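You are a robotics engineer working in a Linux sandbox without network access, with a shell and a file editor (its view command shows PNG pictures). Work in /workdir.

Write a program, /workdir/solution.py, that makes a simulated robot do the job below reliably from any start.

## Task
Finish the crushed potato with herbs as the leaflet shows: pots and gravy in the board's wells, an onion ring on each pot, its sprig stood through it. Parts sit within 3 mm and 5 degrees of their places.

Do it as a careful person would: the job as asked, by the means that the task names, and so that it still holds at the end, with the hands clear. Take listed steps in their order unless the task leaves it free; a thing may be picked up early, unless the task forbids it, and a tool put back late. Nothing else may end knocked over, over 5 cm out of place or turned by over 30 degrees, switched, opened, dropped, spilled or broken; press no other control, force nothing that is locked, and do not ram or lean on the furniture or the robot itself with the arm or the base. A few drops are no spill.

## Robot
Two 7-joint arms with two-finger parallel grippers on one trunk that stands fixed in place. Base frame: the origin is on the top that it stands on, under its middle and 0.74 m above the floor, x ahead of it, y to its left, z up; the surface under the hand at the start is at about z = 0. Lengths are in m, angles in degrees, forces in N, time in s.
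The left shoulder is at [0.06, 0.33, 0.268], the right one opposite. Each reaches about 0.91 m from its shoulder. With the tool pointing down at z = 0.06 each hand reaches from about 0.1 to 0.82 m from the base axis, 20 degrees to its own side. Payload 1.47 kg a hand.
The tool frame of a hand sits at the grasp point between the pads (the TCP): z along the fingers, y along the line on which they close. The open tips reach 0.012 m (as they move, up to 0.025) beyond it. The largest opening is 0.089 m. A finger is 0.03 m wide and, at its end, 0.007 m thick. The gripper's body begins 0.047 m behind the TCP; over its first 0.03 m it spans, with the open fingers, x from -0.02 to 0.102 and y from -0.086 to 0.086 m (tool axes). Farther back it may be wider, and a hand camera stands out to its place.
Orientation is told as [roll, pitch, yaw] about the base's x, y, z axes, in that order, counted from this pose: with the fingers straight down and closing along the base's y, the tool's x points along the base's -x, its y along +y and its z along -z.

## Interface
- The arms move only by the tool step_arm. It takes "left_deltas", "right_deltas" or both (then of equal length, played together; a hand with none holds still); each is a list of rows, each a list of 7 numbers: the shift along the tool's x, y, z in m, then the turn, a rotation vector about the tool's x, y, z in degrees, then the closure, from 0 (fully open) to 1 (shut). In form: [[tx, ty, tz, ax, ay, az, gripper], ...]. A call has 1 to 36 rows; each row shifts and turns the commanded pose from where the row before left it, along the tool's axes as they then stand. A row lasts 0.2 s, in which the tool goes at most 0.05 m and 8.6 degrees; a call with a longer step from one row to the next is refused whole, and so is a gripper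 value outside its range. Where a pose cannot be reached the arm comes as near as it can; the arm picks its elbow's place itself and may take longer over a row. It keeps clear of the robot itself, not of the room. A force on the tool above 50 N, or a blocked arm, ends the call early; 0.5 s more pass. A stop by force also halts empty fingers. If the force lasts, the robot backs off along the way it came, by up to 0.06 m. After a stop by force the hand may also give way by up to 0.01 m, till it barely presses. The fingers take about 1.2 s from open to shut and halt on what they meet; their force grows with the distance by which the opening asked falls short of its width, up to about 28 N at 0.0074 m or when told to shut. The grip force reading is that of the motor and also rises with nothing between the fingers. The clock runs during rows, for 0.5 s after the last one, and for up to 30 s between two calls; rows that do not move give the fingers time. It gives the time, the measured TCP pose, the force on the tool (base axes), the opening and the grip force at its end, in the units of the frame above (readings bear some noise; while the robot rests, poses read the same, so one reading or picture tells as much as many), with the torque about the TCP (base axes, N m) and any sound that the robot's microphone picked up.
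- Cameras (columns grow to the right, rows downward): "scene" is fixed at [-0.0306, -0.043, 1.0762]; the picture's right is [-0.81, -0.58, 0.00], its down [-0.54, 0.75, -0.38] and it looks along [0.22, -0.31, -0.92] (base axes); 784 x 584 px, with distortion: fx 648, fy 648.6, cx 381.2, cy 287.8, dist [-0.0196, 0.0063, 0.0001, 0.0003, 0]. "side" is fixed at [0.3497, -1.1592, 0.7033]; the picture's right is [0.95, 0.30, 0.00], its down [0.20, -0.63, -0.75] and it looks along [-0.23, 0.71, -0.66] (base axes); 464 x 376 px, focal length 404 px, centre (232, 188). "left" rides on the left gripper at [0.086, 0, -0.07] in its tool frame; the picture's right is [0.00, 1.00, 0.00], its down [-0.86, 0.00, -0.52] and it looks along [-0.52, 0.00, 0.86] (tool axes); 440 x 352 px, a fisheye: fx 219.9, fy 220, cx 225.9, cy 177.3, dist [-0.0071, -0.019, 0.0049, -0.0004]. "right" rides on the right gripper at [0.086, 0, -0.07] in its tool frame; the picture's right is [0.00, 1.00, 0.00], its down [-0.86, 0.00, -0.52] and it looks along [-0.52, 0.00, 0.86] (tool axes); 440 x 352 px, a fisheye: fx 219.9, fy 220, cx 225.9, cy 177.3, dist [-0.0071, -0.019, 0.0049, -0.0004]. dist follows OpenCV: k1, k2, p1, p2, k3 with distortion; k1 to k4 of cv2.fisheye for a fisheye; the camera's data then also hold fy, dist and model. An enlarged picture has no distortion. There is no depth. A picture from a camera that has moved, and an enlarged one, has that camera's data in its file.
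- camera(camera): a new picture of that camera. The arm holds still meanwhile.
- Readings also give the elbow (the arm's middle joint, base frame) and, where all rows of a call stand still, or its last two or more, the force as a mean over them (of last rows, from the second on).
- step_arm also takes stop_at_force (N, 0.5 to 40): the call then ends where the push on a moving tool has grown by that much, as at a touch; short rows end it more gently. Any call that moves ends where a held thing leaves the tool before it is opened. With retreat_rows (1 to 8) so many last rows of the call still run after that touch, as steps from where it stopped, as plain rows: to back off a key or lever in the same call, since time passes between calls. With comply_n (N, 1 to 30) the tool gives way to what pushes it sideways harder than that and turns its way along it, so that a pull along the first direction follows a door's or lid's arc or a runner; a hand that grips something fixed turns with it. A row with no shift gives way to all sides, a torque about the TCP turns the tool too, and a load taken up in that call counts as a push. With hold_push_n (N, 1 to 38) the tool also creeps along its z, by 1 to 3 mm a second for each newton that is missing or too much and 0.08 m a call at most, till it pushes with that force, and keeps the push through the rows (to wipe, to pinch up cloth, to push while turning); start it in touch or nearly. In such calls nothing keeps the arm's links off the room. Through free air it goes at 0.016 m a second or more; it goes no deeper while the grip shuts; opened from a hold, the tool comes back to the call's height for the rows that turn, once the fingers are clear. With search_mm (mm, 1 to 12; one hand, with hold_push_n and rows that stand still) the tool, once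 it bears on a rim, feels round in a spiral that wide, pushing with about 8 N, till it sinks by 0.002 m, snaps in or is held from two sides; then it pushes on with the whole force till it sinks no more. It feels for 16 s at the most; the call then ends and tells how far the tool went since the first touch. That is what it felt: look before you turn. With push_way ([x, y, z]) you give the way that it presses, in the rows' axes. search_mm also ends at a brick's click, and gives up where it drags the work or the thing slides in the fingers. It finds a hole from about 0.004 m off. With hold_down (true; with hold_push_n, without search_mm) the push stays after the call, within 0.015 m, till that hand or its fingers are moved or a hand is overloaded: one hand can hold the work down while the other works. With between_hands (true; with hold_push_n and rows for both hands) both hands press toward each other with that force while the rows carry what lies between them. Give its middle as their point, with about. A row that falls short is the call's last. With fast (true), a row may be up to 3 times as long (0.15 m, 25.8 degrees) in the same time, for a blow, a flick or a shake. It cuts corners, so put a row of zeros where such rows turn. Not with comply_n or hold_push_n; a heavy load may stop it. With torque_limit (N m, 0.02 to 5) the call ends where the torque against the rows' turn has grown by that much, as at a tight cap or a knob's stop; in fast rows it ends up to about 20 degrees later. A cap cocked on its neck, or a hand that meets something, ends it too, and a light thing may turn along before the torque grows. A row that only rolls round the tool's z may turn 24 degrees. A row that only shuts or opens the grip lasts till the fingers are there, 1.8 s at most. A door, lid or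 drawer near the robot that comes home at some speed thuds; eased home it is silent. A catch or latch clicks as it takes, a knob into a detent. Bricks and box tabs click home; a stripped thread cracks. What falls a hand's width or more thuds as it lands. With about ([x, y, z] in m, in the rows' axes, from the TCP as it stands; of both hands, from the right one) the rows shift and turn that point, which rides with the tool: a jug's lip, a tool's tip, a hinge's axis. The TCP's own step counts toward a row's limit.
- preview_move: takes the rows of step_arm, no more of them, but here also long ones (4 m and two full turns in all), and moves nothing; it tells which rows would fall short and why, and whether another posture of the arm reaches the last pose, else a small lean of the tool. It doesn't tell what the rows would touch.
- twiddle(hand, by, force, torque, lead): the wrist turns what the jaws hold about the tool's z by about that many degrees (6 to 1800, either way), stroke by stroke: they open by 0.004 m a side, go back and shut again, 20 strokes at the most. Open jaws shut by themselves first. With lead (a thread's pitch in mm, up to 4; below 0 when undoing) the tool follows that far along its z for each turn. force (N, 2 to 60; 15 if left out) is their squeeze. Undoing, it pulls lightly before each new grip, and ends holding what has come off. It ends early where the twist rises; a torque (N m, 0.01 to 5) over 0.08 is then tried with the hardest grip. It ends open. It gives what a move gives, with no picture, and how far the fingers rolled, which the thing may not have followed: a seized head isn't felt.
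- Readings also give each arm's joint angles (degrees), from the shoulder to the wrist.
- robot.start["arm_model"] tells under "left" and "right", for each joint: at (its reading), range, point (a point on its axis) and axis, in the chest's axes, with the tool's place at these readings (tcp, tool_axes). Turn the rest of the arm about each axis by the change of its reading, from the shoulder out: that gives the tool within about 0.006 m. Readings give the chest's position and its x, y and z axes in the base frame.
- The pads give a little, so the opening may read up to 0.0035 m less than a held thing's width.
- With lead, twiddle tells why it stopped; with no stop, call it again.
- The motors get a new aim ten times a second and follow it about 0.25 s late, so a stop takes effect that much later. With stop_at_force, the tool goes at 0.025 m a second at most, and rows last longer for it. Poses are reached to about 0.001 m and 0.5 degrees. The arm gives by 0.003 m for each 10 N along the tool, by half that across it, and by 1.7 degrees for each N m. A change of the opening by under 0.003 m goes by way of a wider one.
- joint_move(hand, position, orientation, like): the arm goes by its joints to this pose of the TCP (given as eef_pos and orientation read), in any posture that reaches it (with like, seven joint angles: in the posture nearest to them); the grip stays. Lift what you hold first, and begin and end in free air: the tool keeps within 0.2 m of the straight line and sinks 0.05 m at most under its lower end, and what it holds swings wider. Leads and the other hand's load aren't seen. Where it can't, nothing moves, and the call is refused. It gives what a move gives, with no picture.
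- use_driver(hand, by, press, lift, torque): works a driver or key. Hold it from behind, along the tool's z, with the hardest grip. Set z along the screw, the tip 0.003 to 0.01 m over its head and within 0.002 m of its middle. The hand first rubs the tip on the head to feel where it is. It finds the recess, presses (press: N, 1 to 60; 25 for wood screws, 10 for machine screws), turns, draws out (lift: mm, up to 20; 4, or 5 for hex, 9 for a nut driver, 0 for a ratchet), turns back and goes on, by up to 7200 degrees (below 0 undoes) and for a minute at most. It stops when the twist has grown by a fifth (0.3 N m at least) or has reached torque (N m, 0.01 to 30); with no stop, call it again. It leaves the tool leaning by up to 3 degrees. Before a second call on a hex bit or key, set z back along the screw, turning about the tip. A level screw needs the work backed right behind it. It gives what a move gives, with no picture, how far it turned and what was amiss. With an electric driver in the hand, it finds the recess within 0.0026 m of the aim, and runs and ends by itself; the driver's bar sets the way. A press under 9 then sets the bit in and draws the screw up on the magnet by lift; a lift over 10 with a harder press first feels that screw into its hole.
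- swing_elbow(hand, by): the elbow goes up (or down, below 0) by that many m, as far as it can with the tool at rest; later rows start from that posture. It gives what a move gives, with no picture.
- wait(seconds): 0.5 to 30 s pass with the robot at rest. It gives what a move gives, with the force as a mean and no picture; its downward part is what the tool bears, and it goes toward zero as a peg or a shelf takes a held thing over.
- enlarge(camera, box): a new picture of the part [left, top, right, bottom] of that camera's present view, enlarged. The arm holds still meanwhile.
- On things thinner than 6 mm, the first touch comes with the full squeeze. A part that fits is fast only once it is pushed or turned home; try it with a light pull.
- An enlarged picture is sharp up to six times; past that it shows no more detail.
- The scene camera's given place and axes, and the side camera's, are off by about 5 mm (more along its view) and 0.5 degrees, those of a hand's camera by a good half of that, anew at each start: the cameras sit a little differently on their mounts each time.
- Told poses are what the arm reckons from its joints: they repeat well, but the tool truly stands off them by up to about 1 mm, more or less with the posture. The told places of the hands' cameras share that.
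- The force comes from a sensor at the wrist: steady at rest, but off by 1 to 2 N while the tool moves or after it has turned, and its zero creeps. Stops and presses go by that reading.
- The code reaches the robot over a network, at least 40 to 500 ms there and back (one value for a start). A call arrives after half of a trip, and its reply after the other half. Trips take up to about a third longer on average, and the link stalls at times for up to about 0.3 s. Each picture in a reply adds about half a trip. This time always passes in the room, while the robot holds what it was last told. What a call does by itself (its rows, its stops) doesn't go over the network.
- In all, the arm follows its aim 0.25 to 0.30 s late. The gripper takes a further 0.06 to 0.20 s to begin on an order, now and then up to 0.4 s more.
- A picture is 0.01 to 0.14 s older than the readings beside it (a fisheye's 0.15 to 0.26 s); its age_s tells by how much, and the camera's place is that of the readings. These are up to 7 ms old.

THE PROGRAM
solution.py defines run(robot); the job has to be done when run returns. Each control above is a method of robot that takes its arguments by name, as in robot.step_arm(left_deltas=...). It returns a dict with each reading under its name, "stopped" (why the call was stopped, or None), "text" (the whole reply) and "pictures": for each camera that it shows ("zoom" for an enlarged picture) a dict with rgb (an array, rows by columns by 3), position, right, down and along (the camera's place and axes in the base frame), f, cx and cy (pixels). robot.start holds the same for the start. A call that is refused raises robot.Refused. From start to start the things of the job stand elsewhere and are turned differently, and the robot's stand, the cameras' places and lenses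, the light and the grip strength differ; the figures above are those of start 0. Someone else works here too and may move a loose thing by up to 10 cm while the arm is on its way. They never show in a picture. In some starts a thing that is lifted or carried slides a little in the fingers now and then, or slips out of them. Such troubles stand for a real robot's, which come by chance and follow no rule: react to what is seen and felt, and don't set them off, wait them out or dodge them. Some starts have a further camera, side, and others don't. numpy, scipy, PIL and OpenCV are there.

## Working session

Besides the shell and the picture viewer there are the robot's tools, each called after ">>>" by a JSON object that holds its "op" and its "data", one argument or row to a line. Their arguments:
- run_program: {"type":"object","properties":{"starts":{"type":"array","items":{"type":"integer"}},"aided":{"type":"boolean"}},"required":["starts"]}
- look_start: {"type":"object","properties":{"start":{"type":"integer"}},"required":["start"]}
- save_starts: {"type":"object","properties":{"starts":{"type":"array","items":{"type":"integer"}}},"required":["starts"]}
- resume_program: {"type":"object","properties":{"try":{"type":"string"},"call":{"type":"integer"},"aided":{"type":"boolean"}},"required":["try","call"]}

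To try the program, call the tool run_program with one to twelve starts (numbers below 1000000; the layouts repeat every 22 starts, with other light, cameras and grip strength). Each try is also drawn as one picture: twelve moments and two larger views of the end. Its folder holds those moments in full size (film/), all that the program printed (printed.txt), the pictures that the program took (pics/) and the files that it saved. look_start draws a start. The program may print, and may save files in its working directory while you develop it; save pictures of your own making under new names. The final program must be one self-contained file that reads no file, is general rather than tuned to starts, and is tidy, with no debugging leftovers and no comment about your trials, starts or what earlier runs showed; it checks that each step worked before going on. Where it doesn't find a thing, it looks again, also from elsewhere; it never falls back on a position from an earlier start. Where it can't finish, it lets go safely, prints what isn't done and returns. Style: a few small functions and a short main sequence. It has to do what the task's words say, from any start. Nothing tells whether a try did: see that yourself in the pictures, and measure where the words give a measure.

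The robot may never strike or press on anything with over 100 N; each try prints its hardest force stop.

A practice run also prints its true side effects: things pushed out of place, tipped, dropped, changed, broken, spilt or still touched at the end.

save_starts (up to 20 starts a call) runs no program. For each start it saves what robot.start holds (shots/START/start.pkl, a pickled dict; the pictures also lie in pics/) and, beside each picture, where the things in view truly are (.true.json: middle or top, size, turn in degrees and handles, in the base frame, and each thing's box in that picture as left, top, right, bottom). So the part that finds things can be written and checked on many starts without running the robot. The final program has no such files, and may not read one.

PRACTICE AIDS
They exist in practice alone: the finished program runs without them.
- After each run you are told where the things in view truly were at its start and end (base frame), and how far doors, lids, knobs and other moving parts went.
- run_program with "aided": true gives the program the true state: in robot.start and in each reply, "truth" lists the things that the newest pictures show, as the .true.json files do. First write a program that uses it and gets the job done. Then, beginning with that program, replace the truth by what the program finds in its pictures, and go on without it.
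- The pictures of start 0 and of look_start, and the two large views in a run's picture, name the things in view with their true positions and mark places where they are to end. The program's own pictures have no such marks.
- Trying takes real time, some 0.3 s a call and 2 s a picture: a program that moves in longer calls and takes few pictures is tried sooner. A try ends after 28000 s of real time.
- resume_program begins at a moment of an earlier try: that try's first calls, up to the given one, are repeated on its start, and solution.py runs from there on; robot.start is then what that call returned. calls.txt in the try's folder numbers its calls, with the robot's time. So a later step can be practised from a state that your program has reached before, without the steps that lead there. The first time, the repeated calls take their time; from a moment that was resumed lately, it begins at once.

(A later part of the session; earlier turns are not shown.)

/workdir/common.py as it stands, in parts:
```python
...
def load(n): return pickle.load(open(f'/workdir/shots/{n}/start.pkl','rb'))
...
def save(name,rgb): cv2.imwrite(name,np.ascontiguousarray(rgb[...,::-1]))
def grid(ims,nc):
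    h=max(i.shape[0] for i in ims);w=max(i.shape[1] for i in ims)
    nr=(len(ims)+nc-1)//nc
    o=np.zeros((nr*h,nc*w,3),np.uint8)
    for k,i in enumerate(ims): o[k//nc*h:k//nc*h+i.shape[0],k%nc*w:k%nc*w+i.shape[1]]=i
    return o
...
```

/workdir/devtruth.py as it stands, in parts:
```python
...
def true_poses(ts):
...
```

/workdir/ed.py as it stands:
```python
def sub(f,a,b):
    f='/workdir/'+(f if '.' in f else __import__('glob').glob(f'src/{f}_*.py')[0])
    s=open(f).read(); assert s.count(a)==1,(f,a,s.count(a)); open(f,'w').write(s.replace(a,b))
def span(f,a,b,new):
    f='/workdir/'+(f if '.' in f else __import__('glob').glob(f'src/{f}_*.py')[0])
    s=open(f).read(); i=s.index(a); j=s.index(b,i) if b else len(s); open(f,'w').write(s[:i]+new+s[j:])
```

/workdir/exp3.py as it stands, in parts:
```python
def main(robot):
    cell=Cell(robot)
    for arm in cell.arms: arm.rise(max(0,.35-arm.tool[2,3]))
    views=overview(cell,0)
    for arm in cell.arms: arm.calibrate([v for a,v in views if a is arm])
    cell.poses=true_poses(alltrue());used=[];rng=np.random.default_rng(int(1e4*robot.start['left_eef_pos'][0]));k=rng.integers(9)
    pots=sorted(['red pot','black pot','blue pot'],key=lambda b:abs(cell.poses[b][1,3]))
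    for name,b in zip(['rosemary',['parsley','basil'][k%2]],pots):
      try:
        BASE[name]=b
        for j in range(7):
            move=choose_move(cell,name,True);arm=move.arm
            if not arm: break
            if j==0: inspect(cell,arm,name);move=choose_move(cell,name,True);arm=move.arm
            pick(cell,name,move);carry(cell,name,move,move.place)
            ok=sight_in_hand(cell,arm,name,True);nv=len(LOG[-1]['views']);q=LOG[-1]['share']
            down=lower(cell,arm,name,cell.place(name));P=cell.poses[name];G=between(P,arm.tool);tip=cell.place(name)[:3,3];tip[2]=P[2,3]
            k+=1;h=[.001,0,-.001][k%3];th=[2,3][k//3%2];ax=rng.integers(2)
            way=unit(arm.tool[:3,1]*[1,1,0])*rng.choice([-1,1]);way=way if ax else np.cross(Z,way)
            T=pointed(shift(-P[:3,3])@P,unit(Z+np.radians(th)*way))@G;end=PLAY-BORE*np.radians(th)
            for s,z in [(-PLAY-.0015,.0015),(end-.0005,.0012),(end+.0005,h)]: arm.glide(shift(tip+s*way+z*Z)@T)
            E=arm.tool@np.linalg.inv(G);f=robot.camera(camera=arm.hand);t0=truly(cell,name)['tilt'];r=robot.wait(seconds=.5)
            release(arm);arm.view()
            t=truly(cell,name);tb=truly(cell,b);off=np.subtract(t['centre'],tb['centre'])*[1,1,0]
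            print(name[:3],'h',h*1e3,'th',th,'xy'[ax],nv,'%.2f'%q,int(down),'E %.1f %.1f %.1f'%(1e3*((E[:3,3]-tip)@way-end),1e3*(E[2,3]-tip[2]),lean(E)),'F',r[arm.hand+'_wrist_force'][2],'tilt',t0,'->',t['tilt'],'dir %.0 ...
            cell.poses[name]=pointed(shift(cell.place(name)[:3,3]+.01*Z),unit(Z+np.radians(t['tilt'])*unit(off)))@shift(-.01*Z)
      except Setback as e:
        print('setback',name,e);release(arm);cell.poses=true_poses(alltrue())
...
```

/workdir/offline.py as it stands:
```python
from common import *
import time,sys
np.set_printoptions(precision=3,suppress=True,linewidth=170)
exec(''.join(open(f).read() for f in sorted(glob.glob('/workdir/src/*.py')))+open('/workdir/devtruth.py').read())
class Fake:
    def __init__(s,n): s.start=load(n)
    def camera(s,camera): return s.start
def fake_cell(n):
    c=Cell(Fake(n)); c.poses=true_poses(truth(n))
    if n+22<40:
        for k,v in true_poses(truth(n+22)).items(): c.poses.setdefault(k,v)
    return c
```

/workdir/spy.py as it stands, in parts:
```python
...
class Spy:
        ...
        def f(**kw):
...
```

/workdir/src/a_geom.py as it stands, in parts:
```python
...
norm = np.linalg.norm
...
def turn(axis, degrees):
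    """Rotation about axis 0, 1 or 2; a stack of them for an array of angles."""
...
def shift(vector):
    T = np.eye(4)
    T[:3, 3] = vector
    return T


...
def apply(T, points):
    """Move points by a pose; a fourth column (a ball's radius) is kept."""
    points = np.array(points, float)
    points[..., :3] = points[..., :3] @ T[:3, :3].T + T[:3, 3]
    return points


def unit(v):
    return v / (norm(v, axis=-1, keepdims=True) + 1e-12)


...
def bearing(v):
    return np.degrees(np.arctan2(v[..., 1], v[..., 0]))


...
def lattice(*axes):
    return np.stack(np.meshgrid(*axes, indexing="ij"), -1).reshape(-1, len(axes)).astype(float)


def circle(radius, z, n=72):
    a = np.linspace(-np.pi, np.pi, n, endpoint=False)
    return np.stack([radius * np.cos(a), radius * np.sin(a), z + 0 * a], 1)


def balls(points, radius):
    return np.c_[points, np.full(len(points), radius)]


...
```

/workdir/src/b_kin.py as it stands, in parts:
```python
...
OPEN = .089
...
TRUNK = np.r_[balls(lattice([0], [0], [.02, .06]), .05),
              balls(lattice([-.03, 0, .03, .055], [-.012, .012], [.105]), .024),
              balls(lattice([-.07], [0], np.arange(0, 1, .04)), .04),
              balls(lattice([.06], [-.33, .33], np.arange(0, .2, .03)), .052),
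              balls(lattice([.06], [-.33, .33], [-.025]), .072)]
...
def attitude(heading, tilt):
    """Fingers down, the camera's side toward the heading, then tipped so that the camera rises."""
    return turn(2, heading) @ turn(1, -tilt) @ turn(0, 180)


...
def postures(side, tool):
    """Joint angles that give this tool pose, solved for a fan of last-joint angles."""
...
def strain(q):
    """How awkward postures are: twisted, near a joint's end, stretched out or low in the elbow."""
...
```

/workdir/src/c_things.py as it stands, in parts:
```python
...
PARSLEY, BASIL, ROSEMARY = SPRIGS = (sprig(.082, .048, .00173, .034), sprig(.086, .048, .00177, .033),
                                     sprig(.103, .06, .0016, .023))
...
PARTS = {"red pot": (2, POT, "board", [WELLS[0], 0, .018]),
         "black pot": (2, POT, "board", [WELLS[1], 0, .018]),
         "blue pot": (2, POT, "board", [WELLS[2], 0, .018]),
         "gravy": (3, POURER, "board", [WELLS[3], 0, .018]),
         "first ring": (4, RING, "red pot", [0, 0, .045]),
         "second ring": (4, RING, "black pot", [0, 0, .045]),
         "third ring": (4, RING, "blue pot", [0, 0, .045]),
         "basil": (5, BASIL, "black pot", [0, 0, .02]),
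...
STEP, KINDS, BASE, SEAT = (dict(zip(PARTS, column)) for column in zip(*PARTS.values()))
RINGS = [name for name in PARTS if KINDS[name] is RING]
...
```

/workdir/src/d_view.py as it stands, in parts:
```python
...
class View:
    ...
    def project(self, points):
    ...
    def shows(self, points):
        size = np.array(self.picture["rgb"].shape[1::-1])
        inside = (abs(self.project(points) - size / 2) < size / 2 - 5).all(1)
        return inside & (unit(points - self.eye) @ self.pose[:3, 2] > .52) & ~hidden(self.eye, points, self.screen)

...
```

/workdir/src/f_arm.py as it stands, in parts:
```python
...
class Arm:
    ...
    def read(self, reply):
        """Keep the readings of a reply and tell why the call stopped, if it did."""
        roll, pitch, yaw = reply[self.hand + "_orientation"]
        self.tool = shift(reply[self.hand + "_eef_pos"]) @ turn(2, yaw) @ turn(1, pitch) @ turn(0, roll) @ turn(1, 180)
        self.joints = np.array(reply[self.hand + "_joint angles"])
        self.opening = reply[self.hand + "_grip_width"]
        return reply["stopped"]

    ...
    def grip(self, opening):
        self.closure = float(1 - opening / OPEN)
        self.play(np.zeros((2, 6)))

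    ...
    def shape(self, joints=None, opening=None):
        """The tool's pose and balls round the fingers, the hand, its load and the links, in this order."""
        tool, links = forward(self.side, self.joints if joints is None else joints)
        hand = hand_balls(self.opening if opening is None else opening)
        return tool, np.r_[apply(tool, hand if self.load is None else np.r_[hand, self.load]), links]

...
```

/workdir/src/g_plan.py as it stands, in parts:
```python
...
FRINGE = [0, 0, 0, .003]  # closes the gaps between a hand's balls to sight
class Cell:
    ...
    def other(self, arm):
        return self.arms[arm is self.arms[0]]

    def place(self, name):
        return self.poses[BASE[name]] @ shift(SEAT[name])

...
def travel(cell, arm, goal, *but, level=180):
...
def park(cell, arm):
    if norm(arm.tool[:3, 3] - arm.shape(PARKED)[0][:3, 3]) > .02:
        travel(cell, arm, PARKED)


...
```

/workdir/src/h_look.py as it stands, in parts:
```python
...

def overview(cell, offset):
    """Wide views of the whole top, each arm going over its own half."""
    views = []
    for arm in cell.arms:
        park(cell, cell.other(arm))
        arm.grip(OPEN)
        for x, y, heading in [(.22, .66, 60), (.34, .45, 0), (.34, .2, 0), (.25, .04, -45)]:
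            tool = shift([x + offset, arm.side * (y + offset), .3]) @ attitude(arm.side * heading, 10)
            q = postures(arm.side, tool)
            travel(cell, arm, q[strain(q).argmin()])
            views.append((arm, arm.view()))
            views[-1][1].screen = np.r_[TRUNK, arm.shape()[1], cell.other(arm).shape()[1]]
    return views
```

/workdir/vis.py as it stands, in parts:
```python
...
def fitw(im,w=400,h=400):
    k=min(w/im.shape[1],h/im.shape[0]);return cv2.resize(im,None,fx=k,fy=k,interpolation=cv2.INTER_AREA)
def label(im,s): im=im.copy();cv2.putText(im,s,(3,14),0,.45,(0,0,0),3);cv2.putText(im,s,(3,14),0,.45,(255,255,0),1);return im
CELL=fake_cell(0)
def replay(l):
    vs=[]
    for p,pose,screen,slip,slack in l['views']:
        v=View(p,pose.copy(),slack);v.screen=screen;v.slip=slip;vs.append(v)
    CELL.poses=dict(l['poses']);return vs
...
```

```bash
cd /workdir && cat >> vis.py <<'E'
def surveys(pat='025_* 026_*'):
    return [(int(f.split('/')[-2].split('start')[1]),pickle.load(open(f,'rb'))) for p in pat.split() for f in sorted(glob.glob(f'/workdir/runs/{p}/survey.pkl'))]
E
cat > t.py <<'E'
exec(open('vis.py').read())
rows=[]
names=['red pot','black pot','blue pot','gravy','first ring','second ring','third ring','parsley','basil','rosemary','slate']
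for n,l in surveys():
    vs=replay(l);P=true_poses(l['truth']);col=[]
    for k in names:
        c=apply(P[k],(.05 if KINDS[k] in SPRIGS else KINDS[k].hold)*Z)
        v=min(vs,key=lambda v:norm(v.eye-c)+(not v.shows(c[None])[0]))
        col.append(cv2.resize(cv2.getRectSubPix(v.picture['rgb'],(54,54),tuple(v.project(c).tolist())),(81,81),interpolation=cv2.INTER_CUBIC))
    rows.append(label(np.vstack(col),str(n)))
save('o.png',np.hstack(rows))
E
OMP_NUM_THREADS=1 python t.py
```

```text
(no output)
```

View /workdir/o.png

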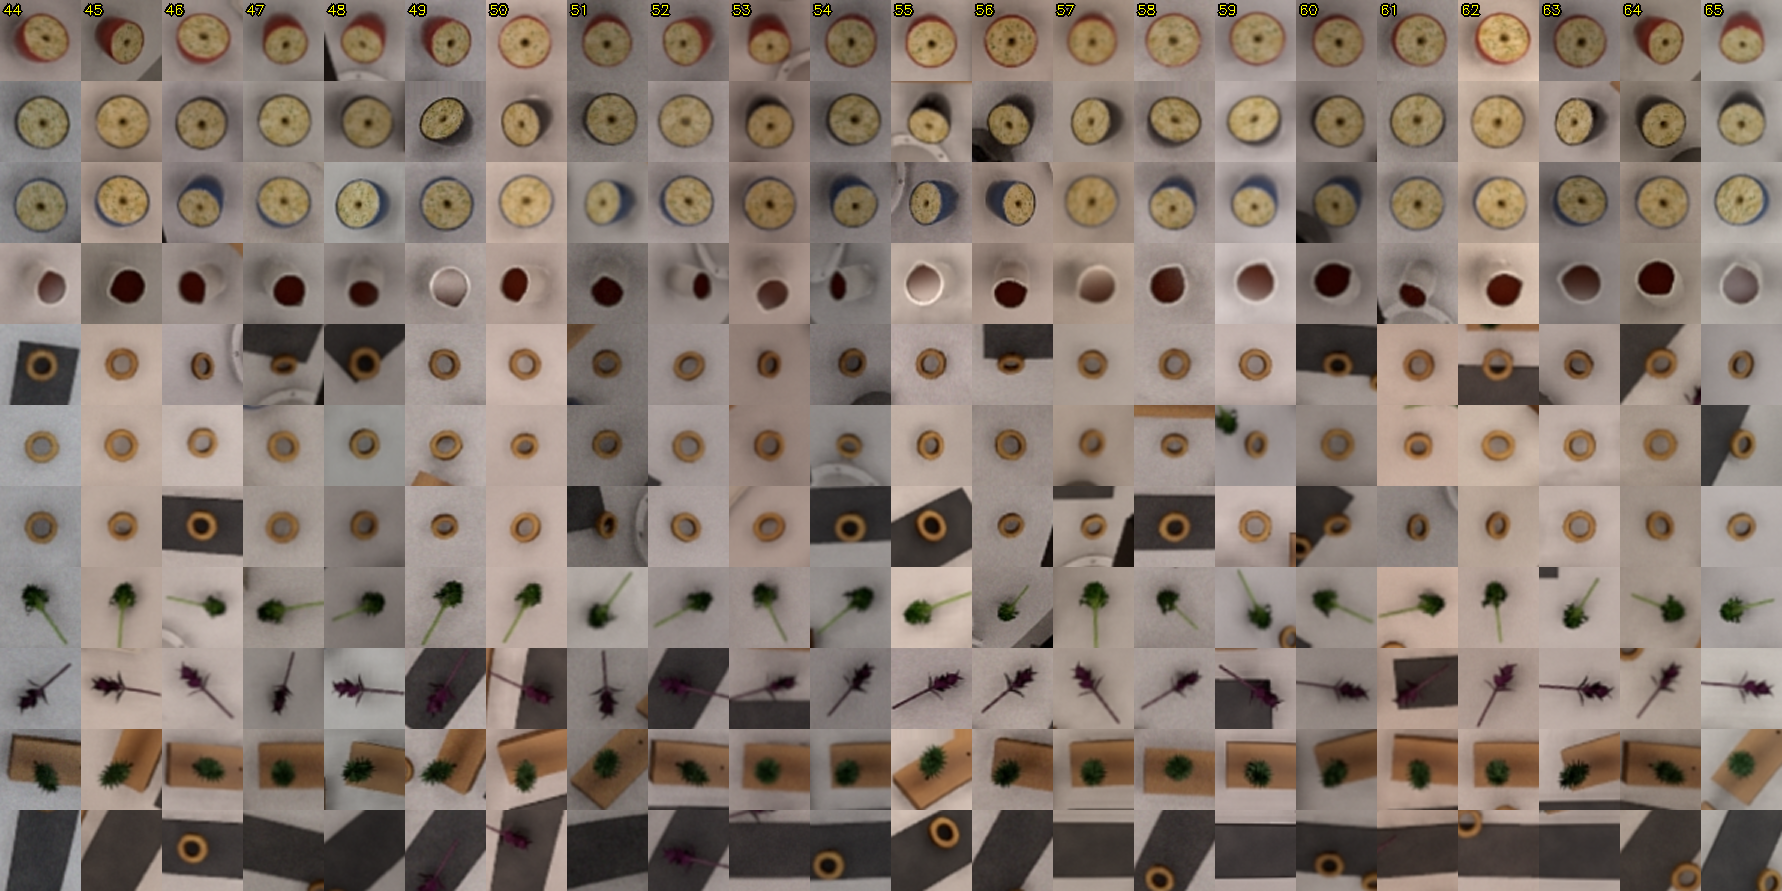

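```bash
cd /workdir && cat > t.py <<'E'
exec(open('vis.py').read())
S={}
G=lattice(np.arange(0,.5,.02),np.arange(-.8,.8,.02),[0])
def feats(v):
    rgb=v.picture['rgb'].astype('f4');P=G[v.shows(G)&(norm(G-v.eye,axis=1)<.55)];u,w=v.project(P).astype(int).T
    px=rgb[w,u];px=px[px[:,2]>=np.median(px[:,2])]
    t=np.log(cv2.GaussianBlur(rgb,(0,0),.6)/np.median(px,0)+.12)-np.log(1.12)
    return np.dstack([t[...,1],t[...,0]-t[...,1],t[...,1]-t[...,2]])
ax=lambda a,b:lattice([0],[0],np.linspace(a,b,8))
lf=lambda U,V:apply(turn(0,60),lattice(U,V,[0]))
for n,l in surveys():
    vs=replay(l);P=true_poses(l['truth'])
    for v in vs:
        F=feats(v)
        def add(c,k,pts):
            X_=apply(P[k],pts);X_=X_[v.shows(X_)&(norm(X_-v.eye,axis=1)<.52)]
            if len(X_): u,w=np.rint(v.project(X_)).astype(int).T;S.setdefault(c,[]).append(F[w,u])
        for k in ('red pot','black pot','blue pot'):
            add('potato',k,circle(.015,.043,12));e=apply(np.linalg.inv(P[k]),v.eye)
            if norm(e[:2])>.15: add(k,k,unit(e*[1,1,0])*.028+ax(.012,.034))
        add('gravy','gravy',circle(.007,.052,8))
        for k in RINGS: add('ring',k,circle(.0145,.01,16))
        add('wood','board',lattice(np.linspace(-.17,.17,12),[-.045,.045],[.03]))
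        add('stand','stand',lattice(np.linspace(0,.07,5),[-.015,.015],[.028]))
        add('slate','slate',lattice(np.linspace(-.09,.09,8),[-.03,.03],[.005]))
        add('table','slate',lattice(np.linspace(-.09,.09,8),[-.05],[0]))
        for k in ('parsley','basil','rosemary'): add(k,k,ax(.058,.075)+(k=='rosemary')*.015*Z);add(k+' stem',k,ax(.008,.04))
        add('brown','leaflet',lf(np.linspace(.07,.18,9),[.048,.08]));add('paper','leaflet',lf(np.linspace(.07,.18,9),[.025,.1]))
for c,a in S.items(): a=np.vstack(a);print('%14s'%c,*np.percentile(a,[8,50,92],axis=0).T.round(2))
E
OMP_NUM_THREADS=1 python t.py
```

```text
        potato [-0.22 -0.12 -0.02] [0.04 0.06 0.08] [0.22 0.27 0.34]
       red pot [-1.37 -1.14 -0.81] [0.28 0.57 0.72] [0.03 0.08 0.14]
     black pot [-1.37 -1.09 -0.72] [0.03 0.06 0.11] [-0.    0.03  0.07]
      blue pot [-1.12 -0.93 -0.67] [-0.15 -0.07 -0.  ] [-0.25 -0.19 -0.06]
         gravy [-2.04 -1.65 -0.32] [0.08 0.72 0.98] [0.02 0.14 0.3 ]
          wood [-0.57 -0.42 -0.3 ] [0.2  0.22 0.26] [0.26 0.31 0.36]
          ring [-0.68 -0.45 -0.3 ] [0.15 0.2  0.25] [0.22 0.35 0.42]
         stand [-0.62 -0.46 -0.33] [0.18 0.21 0.25] [0.2  0.27 0.35]
         slate [-1.09 -0.96 -0.84] [0.   0.02 0.06] [-0.02  0.    0.03]
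         table [-0.14 -0.03  0.02] [-0.01  0.    0.01] [-0.01  0.    0.01]
  parsley stem [-0.34 -0.21 -0.1 ] [-0.08 -0.05 -0.03] [0.11 0.17 0.25]
         basil [-2.07 -1.76 -1.42] [0.35 0.55 0.71] [-0.49 -0.34 -0.15]
    basil stem [-1.06 -0.55 -0.3 ] [0.04 0.09 0.2 ] [-0.1  -0.02 -0.  ]
      rosemary [-1.72 -1.39 -1.12] [-0.32 -0.14  0.06] [0.27 0.43 0.55]
 rosemary stem [-1.49 -1.09 -0.74] [-0.24  0.24  0.32] [0.22 0.33 0.5 ]
         brown [-1.03 -0.93 -0.81] [0.27 0.33 0.36] [0.31 0.42 0.5 ]
         paper [-0.06  0.01  0.06] [0.   0.01 0.02] [0.03 0.04 0.05]
       parsley [-1.58 -1.22 -0.79] [-0.41 -0.29 -0.2 ] [0.46 0.7  0.86]
```

```bash
cd /workdir && git status >/dev/null 2>&1; mv src/i_job.py src/j_job.py && python - <<'E'
from ed import *
span('h','def overview(cell, offset):',None,'')
open('src/i_survey.py','w').write('''# ---------------------------------------------------------------- finding

PITCH, CORNER, SIZE = .004, np.array([-.15, -1]), np.array([215, 500])
GRID = np.c_[CORNER + PITCH * lattice(*map(range, SIZE)), np.zeros(SIZE.prod())]

# Bounds on brightness, red against green and green against blue, as logarithms relative to the bare top.
COLOURS = {"potato": (-.45, .25, -.01, .13, .16, .45), "wood": (-.8, -.12, .12, .33, .17, .5),
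           "brown": (-1.25, -.7, .2, .45, .24, .6), "paper": (-.3, .3, -.06, .08, -.04, .12),
           "red": (-1.8, -.5, .25, 1, -.04, .2), "black": (-1.7, -.6, -.04, .16, -.06, .11),
           "blue": (-1.4, -.4, -.25, .03, -.4, -.07), "gravy": (-2.5, -.9, .4, 1.4, -.04, .36),
           "green": (-2.2, -.4, -.7, -.1, .35, 1.2), "grey-green": (-2.2, -.6, -.6, .02, .12, .55),
           "pale green": (-1.6, 0, -.5, -.025, .07, .9), "purple": (-2.5, -.8, .14, 1, -.7, -.06),
           "pale purple": (-2.2, -.25, .06, 1, -.6, .01)}


@dataclass
class Looks:
    """How a thing looks from afar: a patch of colour, and marks (colour, weight, points) round it."""
    colour: str
    middle: np.ndarray
    radius: float
    rests: list  # (height of the patch, tilt) for each way in which it may stand or lie
    marks: list


def patch(colour, length, width, height):
    inside = lattice(np.linspace(-1, 1, 12), np.linspace(-1, 1, 5), [1])
    border = inside[abs(inside[:, :2]).max(1) == 1]
    return Looks(colour, height * Z, length / 3, [(height, 0)],
                 [(colour, 1, inside * [length / 2 - .004, width / 2 - .004, height]),
                  (colour, -.7, border * [length / 2 + .008, width / 2 + .008, height])])


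def disc(colour, radii, height, floors, weight, *marks):
    return Looks(colour, height * Z, radii[-1], [(height + floor, 0) for floor in floors],
                 [(colour, weight, np.vstack([circle(r, height, 12) for r in radii])),
                  (colour, -weight, circle(radii[-1] + .011, height, 16)), *marks])


def herb(colour, stem, kind):
    crown, low = kind.body[-4:, :3], kind.width / 2
    middle = crown.mean(0)
    leaves = np.vstack([circle(low / 3, z, 4) for z in np.linspace(crown[0, 2] - .004, crown[-1, 2] + .004, 5)])
    rests = [(low + floor, tilt) for floor in (.002, .03, .07) for tilt in (90, 120)]
    return Looks(colour, middle, .014, rests + [(middle[2] + floor, 0) for floor in (.006, .038)],
                 [(colour, .8, leaves), (colour, -.8, circle(.03, middle[2], 8)), (stem, .4, kind.body[:7, :3])])


ABOVE = patch("brown", .137, .045, 0).marks  # the leaflet's picture of the board from above
ON_SHEET = turn(0, 60) @ shift([.1265, .0635, 0])
LOOKS = {"board": patch("wood", .36, .12, .03),
         "leaflet": Looks("brown", ON_SHEET[:3, 3], .04, [(ON_SHEET[2, 3], 0)],
                          [("brown", .7, apply(ON_SHEET, ABOVE[0][2])), ("paper", .3, apply(ON_SHEET, ABOVE[1][2])),
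                           ("brown", .3, apply(ON_SHEET, ABOVE[0][2] / 2 - .152 * X))]),
         "stand": patch("wood", .17, .05, .028),
         "slate": patch("black", .2, .075, .005),
         **{colour + " pot": disc("potato", (.012, .021), .043, (0, .018, .03), .3, (colour, 1, circle(.026, .012, 16)))
            for colour in ("red", "blue", "black")},
         "gravy": disc("gravy", (.005, .012), .056, (0, .018, .03), 1.3, ("potato", -1, circle(.02, .056, 12))),
         **{name: disc("wood", (.0145,), .009, (.001, .063), 1, ("wood", -.6, circle(.003, .009, 4))) for name in RINGS},
         "rosemary": herb("grey-green", "pale green", ROSEMARY),
         "parsley": herb("green", "pale green", PARSLEY),
         "basil": herb("purple", "pale purple", BASIL)}


def colour_maps(view, top):
    """How much each pixel is of each colour; top holds points that mostly lie on the bare top."""
    rgb = cv2.GaussianBlur(view.picture["rgb"].astype("f4"), (0, 0), .6)
    white = rgb[tuple(view.project(top).astype(int).T[::-1])]
    white = np.median(white[white[:, 2] >= np.median(white[:, 2])], 0)
    r, g, b = np.log((rgb / white + .12) / 1.12).transpose(2, 0, 1)
    features, sharpness = np.dstack([g, g, r - g, r - g, g - b, g - b]), [5, -5, 16, -16, 16, -16]
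    return {name: np.clip(.5 + ((features - bounds) * sharpness).min(2), 0, 1) for name, bounds in COLOURS.items()}


class Mosaic:
    """Wide views taken together."""

    def __init__(self, views):
        weights = np.array([view.shows(GRID + .02 * Z) / norm(GRID - view.eye, axis=1) ** 3 for view in views])
        self.maps = [colour_maps(view, GRID[w > w.max() / 3] + .02 * Z) for view, w in zip(views, weights)]
        self.views, self.weights = views, (weights / (weights.sum(0) + 1)).reshape(-1, *SIZE)

    def share(self, colour, points):
        """The share of the views that see this colour at each point."""
        i, j = np.clip((points[..., :2] - CORNER) / PITCH + .5, 0, SIZE - 1).astype(int).T
        return sum(weight[i, j] * map_coordinates(maps[colour], view.project(points).T[::-1], order=1)
                   for view, weight, maps in zip(self.views, self.weights, self.maps)).T

    def spots(self, looks, taken, middle):
        """Patches that may be the thing: outside the balls that are taken, and not far aside from the middle."""
        for height, tilt in looks.rests:
            layer = (self.share(looks.colour, GRID + height * Z) * (abs(GRID[:, 1] - middle) < .66)).reshape(SIZE)
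            for ball in taken[taken[:, 2] + taken[:, 3] > height - .003]:
                cv2.circle(layer, ((ball[:2] - CORNER) / PITCH + .5).astype(int)[::-1].tolist(),
                           int(ball[3] / PITCH + 2.5), 0, -1)
            blob = np.subtract(*(cv2.GaussianBlur(layer, (0, 0), k * looks.radius / PITCH) for k in (.8, 1.6)))
            for _ in range(4):
                spot = GRID[blob.argmax()]
                yield blob.max(), *spot[:2], height, tilt
                blob.flat[norm(GRID - spot, axis=1) < 2 * looks.radius] = -1

    def match(self, looks, x, y, height, tilt):
        """The score and pose at which the marks agree best with the views, near this spot."""
        best, steps = np.array([x, y, 0]), np.array([looks.radius / 4, looks.radius / 4, 10])
        for turns in (18, 2, 2, 2, 2):
            tries = best + steps * lattice(range(-2, 3), range(-2, 3), range(-turns, turns + 1))
            poses = turn(2, tries[:, 2]) @ shift(height * Z) @ turn(1, tilt) @ shift(-looks.middle)
            poses[:, :2, 3] += tries[:, :2]
            scores = sum(weight * self.share(colour, np.einsum("nij,mj->nmi", poses[:, :3], balls(points, 1))).mean(1)
                         for colour, weight, points in looks.marks)
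            best, steps = tries[scores.argmax()], steps / 2
        return scores.max(), poses[scores.argmax()]


def find_all(cell, views):
    """Set the pose of each thing that these wide views show, and name the others."""
    mosaic, found = Mosaic(views), {}
    for name, looks in LOOKS.items():
        taken = np.vstack([TRUNK] + [apply(T, KINDS[n].body) for n, T in found.items()])
        middle = np.mean([found[n][1, 3] for n in ("board", "leaflet") if n in found] or [0])
        if name in cell.done:
            found[name] = cell.poses[name] = cell.place(name)
            continue
        matches = [mosaic.match(looks, *spot[1:]) for spot in sorted(mosaic.spots(looks, taken, middle))[-7:]]
        score, pose = max(matches, key=lambda match: match[0])
        DEBUG[name] = matches
        if score > .4:
            found[name] = cell.poses[name] = pose
    return [name for name in LOOKS if name not in found]


def overview(cell, offset):
    """Wide views of the whole top, each arm going over its own half."""
    views = []
    for arm in cell.arms:
        park(cell, cell.other(arm))
        arm.grip(OPEN)
        for x, y, heading in [(.22, .66, 60), (.34, .45, 0), (.34, .2, 0), (.25, .04, -45)]:
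            tool = shift([x + offset, arm.side * (y + offset), .3]) @ attitude(arm.side * heading, 10)
            q = postures(arm.side, tool)
            travel(cell, arm, q[strain(q).argmin()])
            views.append((arm, arm.view()))
            views[-1][1].screen = np.r_[TRUNK, arm.shape()[1], cell.other(arm).shape()[1]]
    return views


''')
E
cat > sv.py <<'E'
exec(open('vis.py').read())
DEBUG={}
S=surveys()
if len(sys.argv)>1: S=S[int(sys.argv[1])::2]
for n,l in S:
    vs=replay(l);P=true_poses(l['truth']);CELL.done=set();t=time.time()
    for v in vs: v.screen=v.screen+FRINGE
    miss=find_all(CELL,vs);out=[]
    for k,M in DEBUG.items():
        m=LOOKS[k].middle;Q=[P[r] for r in RINGS] if k in RINGS else [P[k]]
        d=lambda T:min(norm(apply(T,m)-apply(q,m)) for q in Q)
        s,T=max(M,key=lambda a:a[0]);f=max([a for a,b in M if d(b)>.035]+[0]);T=CELL.poses.get(k,T)
        ang=np.degrees(np.arccos(min(1,T[:3,2]@P[k][:3,2]))) if k in PARTS else abs((bearing(T[:,0])-bearing(P[k][:,0])+90)%(360 if k in('leaflet','board') else 180)-90)
        out.append('%2d/%2d %d'%(100*s,100*f,1e3*d(T))+(',%d'%ang if ang>3 else ''))
    print(n,'|'.join(out),miss or '',round(time.time()-t),flush=True)
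E
export OMP_NUM_THREADS=1; python sv.py 0 > s0.txt 2>&1 & python sv.py 1 > s1.txt 2>&1; wait; cat s0.txt s1.txt
```

```text
44 89/47 1,180|100/80 1|86/42 0|81/45 1|67/29 4|53/29 2|55/23 1|45/45 888|92/ 4 2|89/ 4 1|72/ 4 6|68/47 2|94/37 2|64/30 3  18
46 89/48 2|96/82 1|79/47 1|85/36 2|62/29 18|80/29 2|67/38 2|106/25 2|92/ 0 2|80/ 0 5|77/ 0 1|62/53 2|81/49 5,3|76/34 3  20
48 89/48 1|100/82 1|86/47 1|89/42 1|71/29 3|67/29 3|64/32 1|76/45 1|93/ 0 2|79/16 1|73/16 5|73/66 1|95/59 2|87/58 2,30  18
50 90/48 0|99/82 2|90/50 3|90/37 2|60/27 18|44/25 2|72/23 4|72/50 2|94/ 0 2|91/ 0 1|89/ 0 2|68/56 3|107/60 4,31|89/46 4,33  19
52 88/46 0,179|100/83 4|78/46 2|88/40 0|68/28 4|58/28 2|52/22 1|95/78 2|88/ 1 2|87/ 1 3|87/ 1 3|72/72 288,119|79/70 33|90/70 5,30  20
54 91/54 2,180|94/78 1|81/45 1|83/37 0|66/28 1|77/28 1|63/30 4|95/51 1|69/ 0 1|64/17 1|60/17 6|71/50 1|95/53 2|60/29 3  20
56 91/48 0|101/82 0|80/51 2|90/39 1|67/25 1|70/25 3|68/25 3|122/54 1|92/ 0 1|78/ 0 3|50/ 0 5|80/80 386,119|59/59 47,36|89/59 3,30  23
58 92/49 1|106/86 0|81/53 1|85/40 1|56/28 2|71/28 5|64/27 2|115/22 2|95/ 3 1|87/ 3 1|76/ 3 5|74/46 4|89/37 3|99/51 2,34  24
60 90/48 1|94/84 2|77/41 3|80/50 1|58/29 18|68/29 2|57/38 3|115/24 1|88/ 0 3|64/ 0 6|56/ 0 5|64/56 2|92/60 4|87/39 2,31  20
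62 89/53 1,179|94/76 0|86/50 0|91/43 1|62/28 18|55/28 2|51/23 4|93/29 1|97/ 0 1|81/ 0 1|74/ 0 4|71/43 1|87/50 4|92/44 3  18
64 90/52 1|105/85 4|81/54 1|89/44 1|68/28 4|54/25 2|67/25 2|69/69 964|93/ 0 1|90/ 6 1|82/ 6 4|54/50 4|78/55 5,3|76/45 3  21
45 90/48 0|102/86 4|82/46 0|95/39 1|75/29 5|60/29 2|56/24 2|121/43 1|93/ 2 2|90/ 2 1|90/17 1|54/48 2|102/55 2|56/35 2,35  18
47 89/54 2,179|98/83 2|86/49 0|92/39 1|74/29 2|58/29 2|55/22 2|96/35 2|95/ 3 1|92/11 1|30/11 6|66/50 1|102/38 2|70/35 2,37 ['third ring'] 19
49 87/52 1,180|101/85 2|80/53 1|88/46 1|65/27 4|61/27 1|76/26 3|88/88 692|90/ 0 2|90/ 0 1|87/ 0 2|63/47 2|87/66 3|98/75 4  17
51 90/47 1,180|93/81 4|84/45 1|89/44 2|72/29 2|70/29 3|57/23 5|81/31 2|84/ 0 1|79/ 0 3|53/ 0 4|68/51 4|77/33 4|57/49 2  18
53 92/55 0|97/85 2|84/49 1|95/39 2|71/28 4|61/27 1|74/31 3|71/36 1|94/ 1 1|86/ 1 1|74/ 1 1|75/50 2|85/41 2|81/54 3  23
55 92/49 0|102/84 0|85/50 1|87/37 1|71/27 2|79/27 3|79/22 3|36/32 2|96/ 3 2|85/ 3 2|81/ 3 5|69/47 5|103/62 3|97/47 3,31 ['gravy'] 18
57 89/55 3|99/80 1|84/39 0|93/34 2|67/28 2|53/27 4|70/21 2|32/30 3|95/ 0 1|84/ 0 1|76/ 0 2|53/38 4|85/55 3|74/39 2,30 ['gravy'] 24
59 89/54 1,180|94/75 0|79/45 0|89/38 0|54/28 1|76/28 1|64/20 4|41/35 6|97/ 3 1|93/ 3 1|79/ 3 1|75/49 2|98/45 2|98/48 5  23
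61 88/47 1|99/77 2|84/48 1|88/46 0|60/29 18|59/29 0|54/36 0|109/39 1|96/ 0 1|94/ 7 1|88/ 7 1|64/52 3|95/36 4|104/42 4  20
63 91/55 1,180|94/83 1|82/54 1|96/39 0|65/28 1|71/28 2|74/26 2|69/28 3|97/ 4 1|97/ 4 1|78/ 4 1|73/47 1|99/46 2|90/44 3  21
65 87/49 1,179|82/69 3|78/48 1|90/37 1|72/28 2|74/28 3|76/19 0|46/37 1|90/ 0 1|76/ 0 1|61/ 0 4|87/52 2|95/61 2|78/47 2,30  19
```

```bash
cd /workdir && cat > t.py <<'E'
exec(open('vis.py').read())
DEBUG={};ims=[]
for n,l in surveys():
    if n not in (44,49,64,52): continue
    vs=replay(l);CELL.done=set();find_all(CELL,vs);P=true_poses(l['truth'])
    s,T=max([m for m in DEBUG['gravy'] if norm((m[1]-P['gravy'])[:3,3])>.05],key=lambda m:m[0]);c=apply(T,.056*Z);print(n,s,c,[int(v.shows((c*[1,1,0]+.02*Z)[None])[0]) for v in vs])
    for v in vs[4:]:
        im=v.picture['rgb'].copy();cv2.circle(im,v.project(c).astype(int).tolist(),14,(0,255,255),1);ims.append(fitw(im,330,330))
save('o.png',grid(ims,4))
E
OMP_NUM_THREADS=1 python t.py
```

```text
44 0.4596643027284998 [ 0.233 -0.944  0.086] [0, 0, 0, 0, 0, 1, 0, 0]
49 0.8818859425591311 [ 0.26  -0.958  0.086] [0, 0, 0, 0, 0, 1, 0, 0]
52 0.781236880473892 [ 0.255 -0.98   0.074] [0, 0, 0, 0, 0, 1, 0, 0]
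64 0.6996050480699962 [ 0.255 -0.979  0.074] [0, 0, 0, 0, 0, 1, 0, 0]
```

View /workdir/o.png

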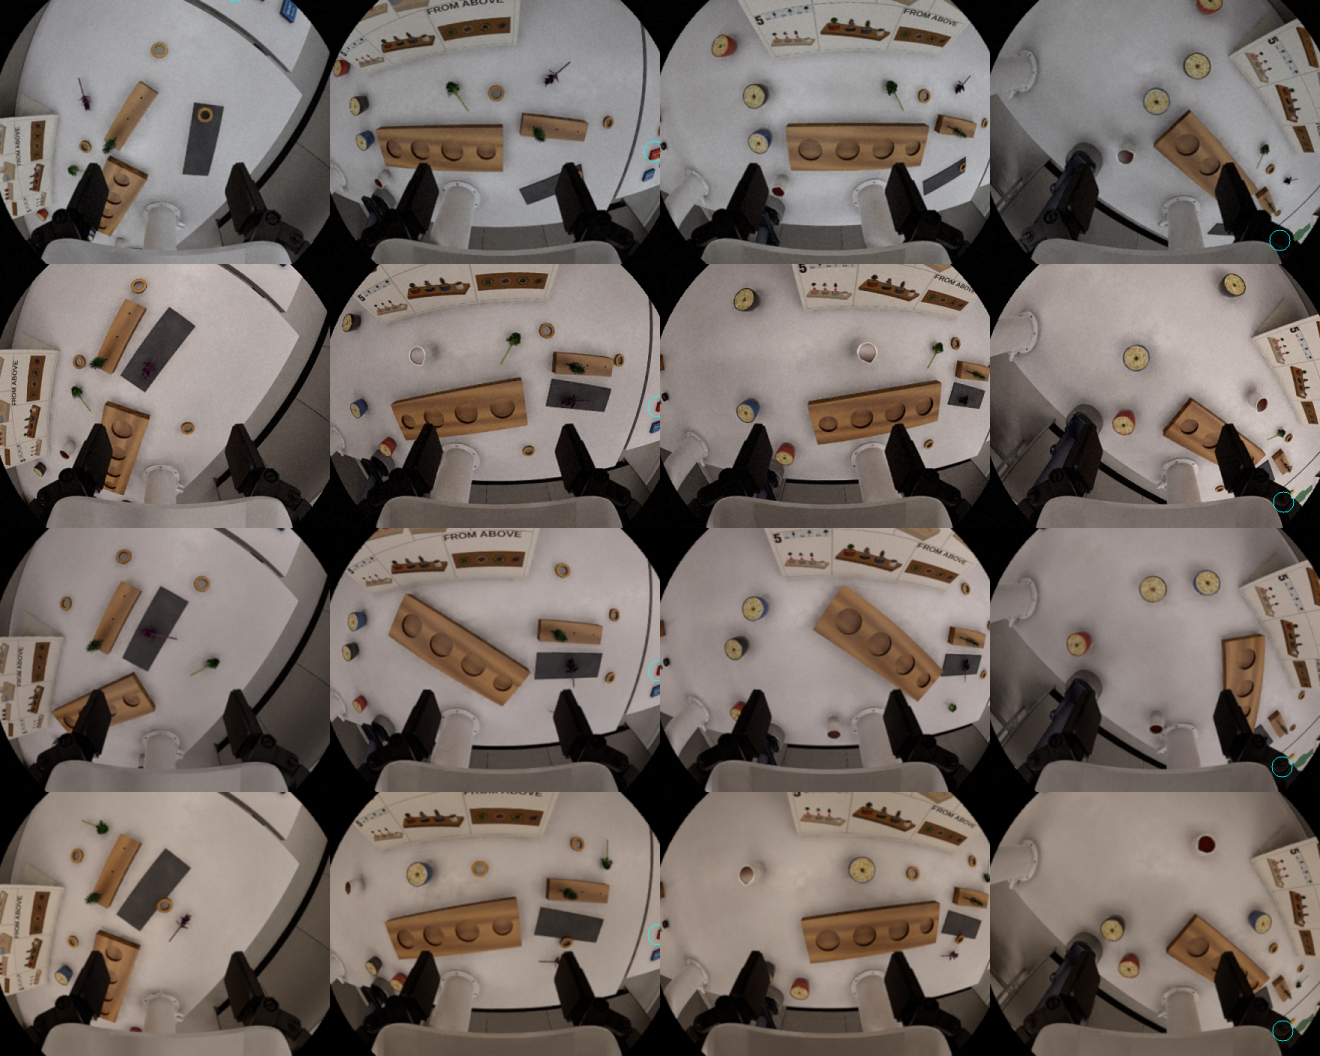

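```bash
cd /workdir && python - <<'E'
from ed import *
sub('i',"    rests: list  # (height of the patch, tilt) for each way in which it may stand or lie","    rests: list  # how it may stand or lie: (height of the floor, of the patch above that, tilt)")
sub('i',"[(height, 0)],","[(0, height, 0)],")
sub('i',"[(height + floor, 0) for floor in floors]","[(floor, height, 0) for floor in floors]")
sub('i',"[(low + floor, tilt) for floor in (.002, .03, .07) for tilt in (90, 120)]","[(floor, low, tilt) for floor in (.002, .03, .065) for tilt in (90, 120)]")
sub('i',"[(middle[2] + floor, 0) for floor in (.006, .038)]","[(floor, middle[2], 0) for floor in (.006, .038)]")
sub('i','(0, .018, .03), .3, (colour, 1, circle(.026, .012, 16)))','(0, .018, .03), .4, (colour, 1, circle(.026, .018, 16)))')
sub('i','(0, .018, .03), 1.3,','(0, .018, .03), 2,')
sub('i','(.001, .063), 1, ("wood", -.6,','(.002, .063), 1.6, ("wood", -.8,')
sub('i','''         "rosemary": herb("grey-green", "pale green", ROSEMARY),
         "parsley": herb("green", "pale green", PARSLEY),
''','''         "parsley": herb("green", "pale green", PARSLEY),
         "rosemary": herb("grey-green", "pale green", ROSEMARY),
''')
sub('i','[(colour, .8, leaves), (colour, -.8, circle(.03, middle[2], 8)), (stem, .4, kind.body[:7, :3])]','[(colour, 1, leaves), (colour, -1, circle(.03, middle[2], 8)), (stem, .6, kind.body[:7, :3])]')
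sub('i',"axis=1) ** 3 for","axis=1) ** 2 for")
sub('i',"w.max() / 3]","w.max() / 2]")
sub('i',"(weights.sum(0) + 1)","(weights.sum(0) + 2)")
sub('i','(.005, .012), .056','(.005, .012), .058')
span('i','    def spots(','            blob = np','''    def spots(self, looks, taken, middle):
        """Patches that may be the thing: not far aside from the middle, and beside or on what is taken."""
        tops = np.zeros(SIZE)
        for x, y, z, r in sorted(taken, key=lambda ball: ball[2] + ball[3]):
            cv2.circle(tops, (([x, y] - CORNER) / PITCH + .5).astype(int)[::-1].tolist(), int(r / PITCH + 3), z + r, -1)
        for floor, height, tilt in looks.rests:
            height += floor
            layer = (self.share(looks.colour, GRID + height * Z) * (abs(GRID[:, 1] - middle) < .63)).reshape(SIZE)
            layer[(tops > height - .003) | (tops < floor - .007)] = 0
''')
sub('i',"        if name in cell.done:","        if name in cell.done:")
sub('i',"np.vstack([TRUNK] + [apply","np.vstack([TRUNK[TRUNK[:, 2] == 0]] + [apply")
E
export OMP_NUM_THREADS=1; python sv.py 0 > s0.txt 2>&1 & python sv.py 1 > s1.txt 2>&1; wait; cat s0.txt s1.txt | cut -d'|' -f5-
```

```text
Traceback (most recent call last):
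  File "/workdir/sv.py", line 8, in <module>
    miss=find_all(CELL,vs);out=[]
  File "<string>", line 999, in find_all
  File "<string>", line 967, in spots
ValueError: not enough values to unpack (expected 3, got 2)
Traceback (most recent call last):
  File "/workdir/sv.py", line 8, in <module>
    miss=find_all(CELL,vs);out=[]
  File "<string>", line 999, in find_all
  File "<string>", line 967, in spots
ValueError: not enough values to unpack (expected 3, got 2)
```

```bash
cd /workdir && python - <<'E'
from ed import *
sub('i',"[(ON_SHEET[2, 3], 0)]","[(0, ON_SHEET[2, 3], 0)]")
sub('i',"        taken = np.vstack([TRUNK[TRUNK[:, 2] == 0]] + [apply(T, KINDS[n].body) for n, T in found.items()])","        taken = [ball for n, T in found.items() for ball in apply(T, KINDS[n].body)]")
E
export OMP_NUM_THREADS=1; python sv.py 0 > s0.txt 2>&1 & python sv.py 1 > s1.txt 2>&1; wait; cat s0.txt s1.txt | sed 's/ [^|]*|[^|]*|[^|]*|[^|]*|/ /'
```

```text
44 74/36 3|62/36 2|63/27 1|66/32 2|136/13 2|125/13 2|86/13 6|117/57 2|74/46 2|73/44 3  23
46 71/35 1|86/35 1|74/24 1|144/30 2|130/12 2|116/12 4|106/19 2|96/52 5,4|67/49 2|91/63 3  24
48 76/35 2|74/35 1|71/24 1|107/66 2|134/20 3|113/20 2|108/20 4|118/75 2|86/62 1|105/69 2,30  24
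50 68/34 1|57/30 1|72/28 3|104/35 2|136/15 3|130/15 3|125/15 3|122/59 4,32|73/43 3|103/57 6  24
52 68/36 3|68/36 1|61/26 1|126/34 0|121/20 3|121/20 4|113/20 4|121/51 2,33|67/38 2|103/79 4  24
54 72/35 0|82/35 2|69/25 2|125/56 0|107/20 2|94/20 5|88/20 2|117/73 2|83/43 1|69/38 3  20
56 73/29 1|70/29 1|67/25 2|172/40 0|134/15 3|101/15 4|75/18 3|91/41 5,52|75/30 3|111/74 3,30  21
58 66/35 0|74/35 3|74/27 1|165/34 2|137/23 2|128/23 2|117/23 4|104/62 3|82/46 4|117/36 2,34  24
60 72/36 0|66/36 1|68/28 1|162/30 2|125/13 3|99/13 5|83/16 4|106/61 4|71/47 2|103/46 2,31  23
62 69/35 3|66/35 0|60/27 2|122/33 2|147/10 2|115/10 3|114/13 2|104/57 3|82/48 1|110/52 3  22
64 68/35 1|65/29 1|66/27 1|91/50 2|131/16 2|126/22 2|115/22 3|88/58 3,86|57/35 4|89/45 4,37  22
45 74/36 4|71/36 0|65/28 0|176/56 1|134/25 2|131/25 2|129/25 2|120/50 2|59/39 3|62/54 5  20
47 79/36 1|68/36 1|63/27 2|125/44 1|139/16 2|138/16 2|51/16 5|127/57 3|77/50 1|82/20 2,37  24
49 65/33 3|70/33 0|80/32 1|49/42 0|123/20 3|123/20 2|113/20 3|107/57 3|67/40 2|118/87 4  23
51 72/35 1|75/35 2|68/23 3|113/43 3|122/16 2|107/16 3|77/16 3|93/80 4|81/49 7|71/63 2  24
53 73/34 2|68/32 0|78/32 2|102/51 1|138/26 2|123/26 2|103/26 2|103/63 2|85/43 2|103/60 3  23
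55 77/34 2|84/34 2|84/24 1|69/41 2|139/17 2|126/17 4|121/17 3|131/77 3|82/44 5|118/52 2  21
57 71/34 2|61/33 1|73/25 1|54/40 4|136/17 2|123/17 2|103/17 3|103/64 3|62/35 4|87/62 2,30  21
59 62/34 1|80/34 0|69/23 2|60/41 5|144/30 2|136/30 2|113/30 2|116/62 2|85/43 2|116/65 5  25
61 72/37 1|72/37 0|64/28 0|157/38 0|137/16 2|135/16 2|125/16 2|115/62 4|74/46 2|130/81 4  23
63 73/35 0|78/34 1|77/25 1|99/40 3|144/15 2|143/15 2|108/20 2|118/46 2|82/46 1|113/68 3  22
65 76/34 1|75/34 3|77/22 1|72/41 1|132/12 2|105/12 2|91/12 3|113/83 2|101/44 2|93/75 5,30  23
```

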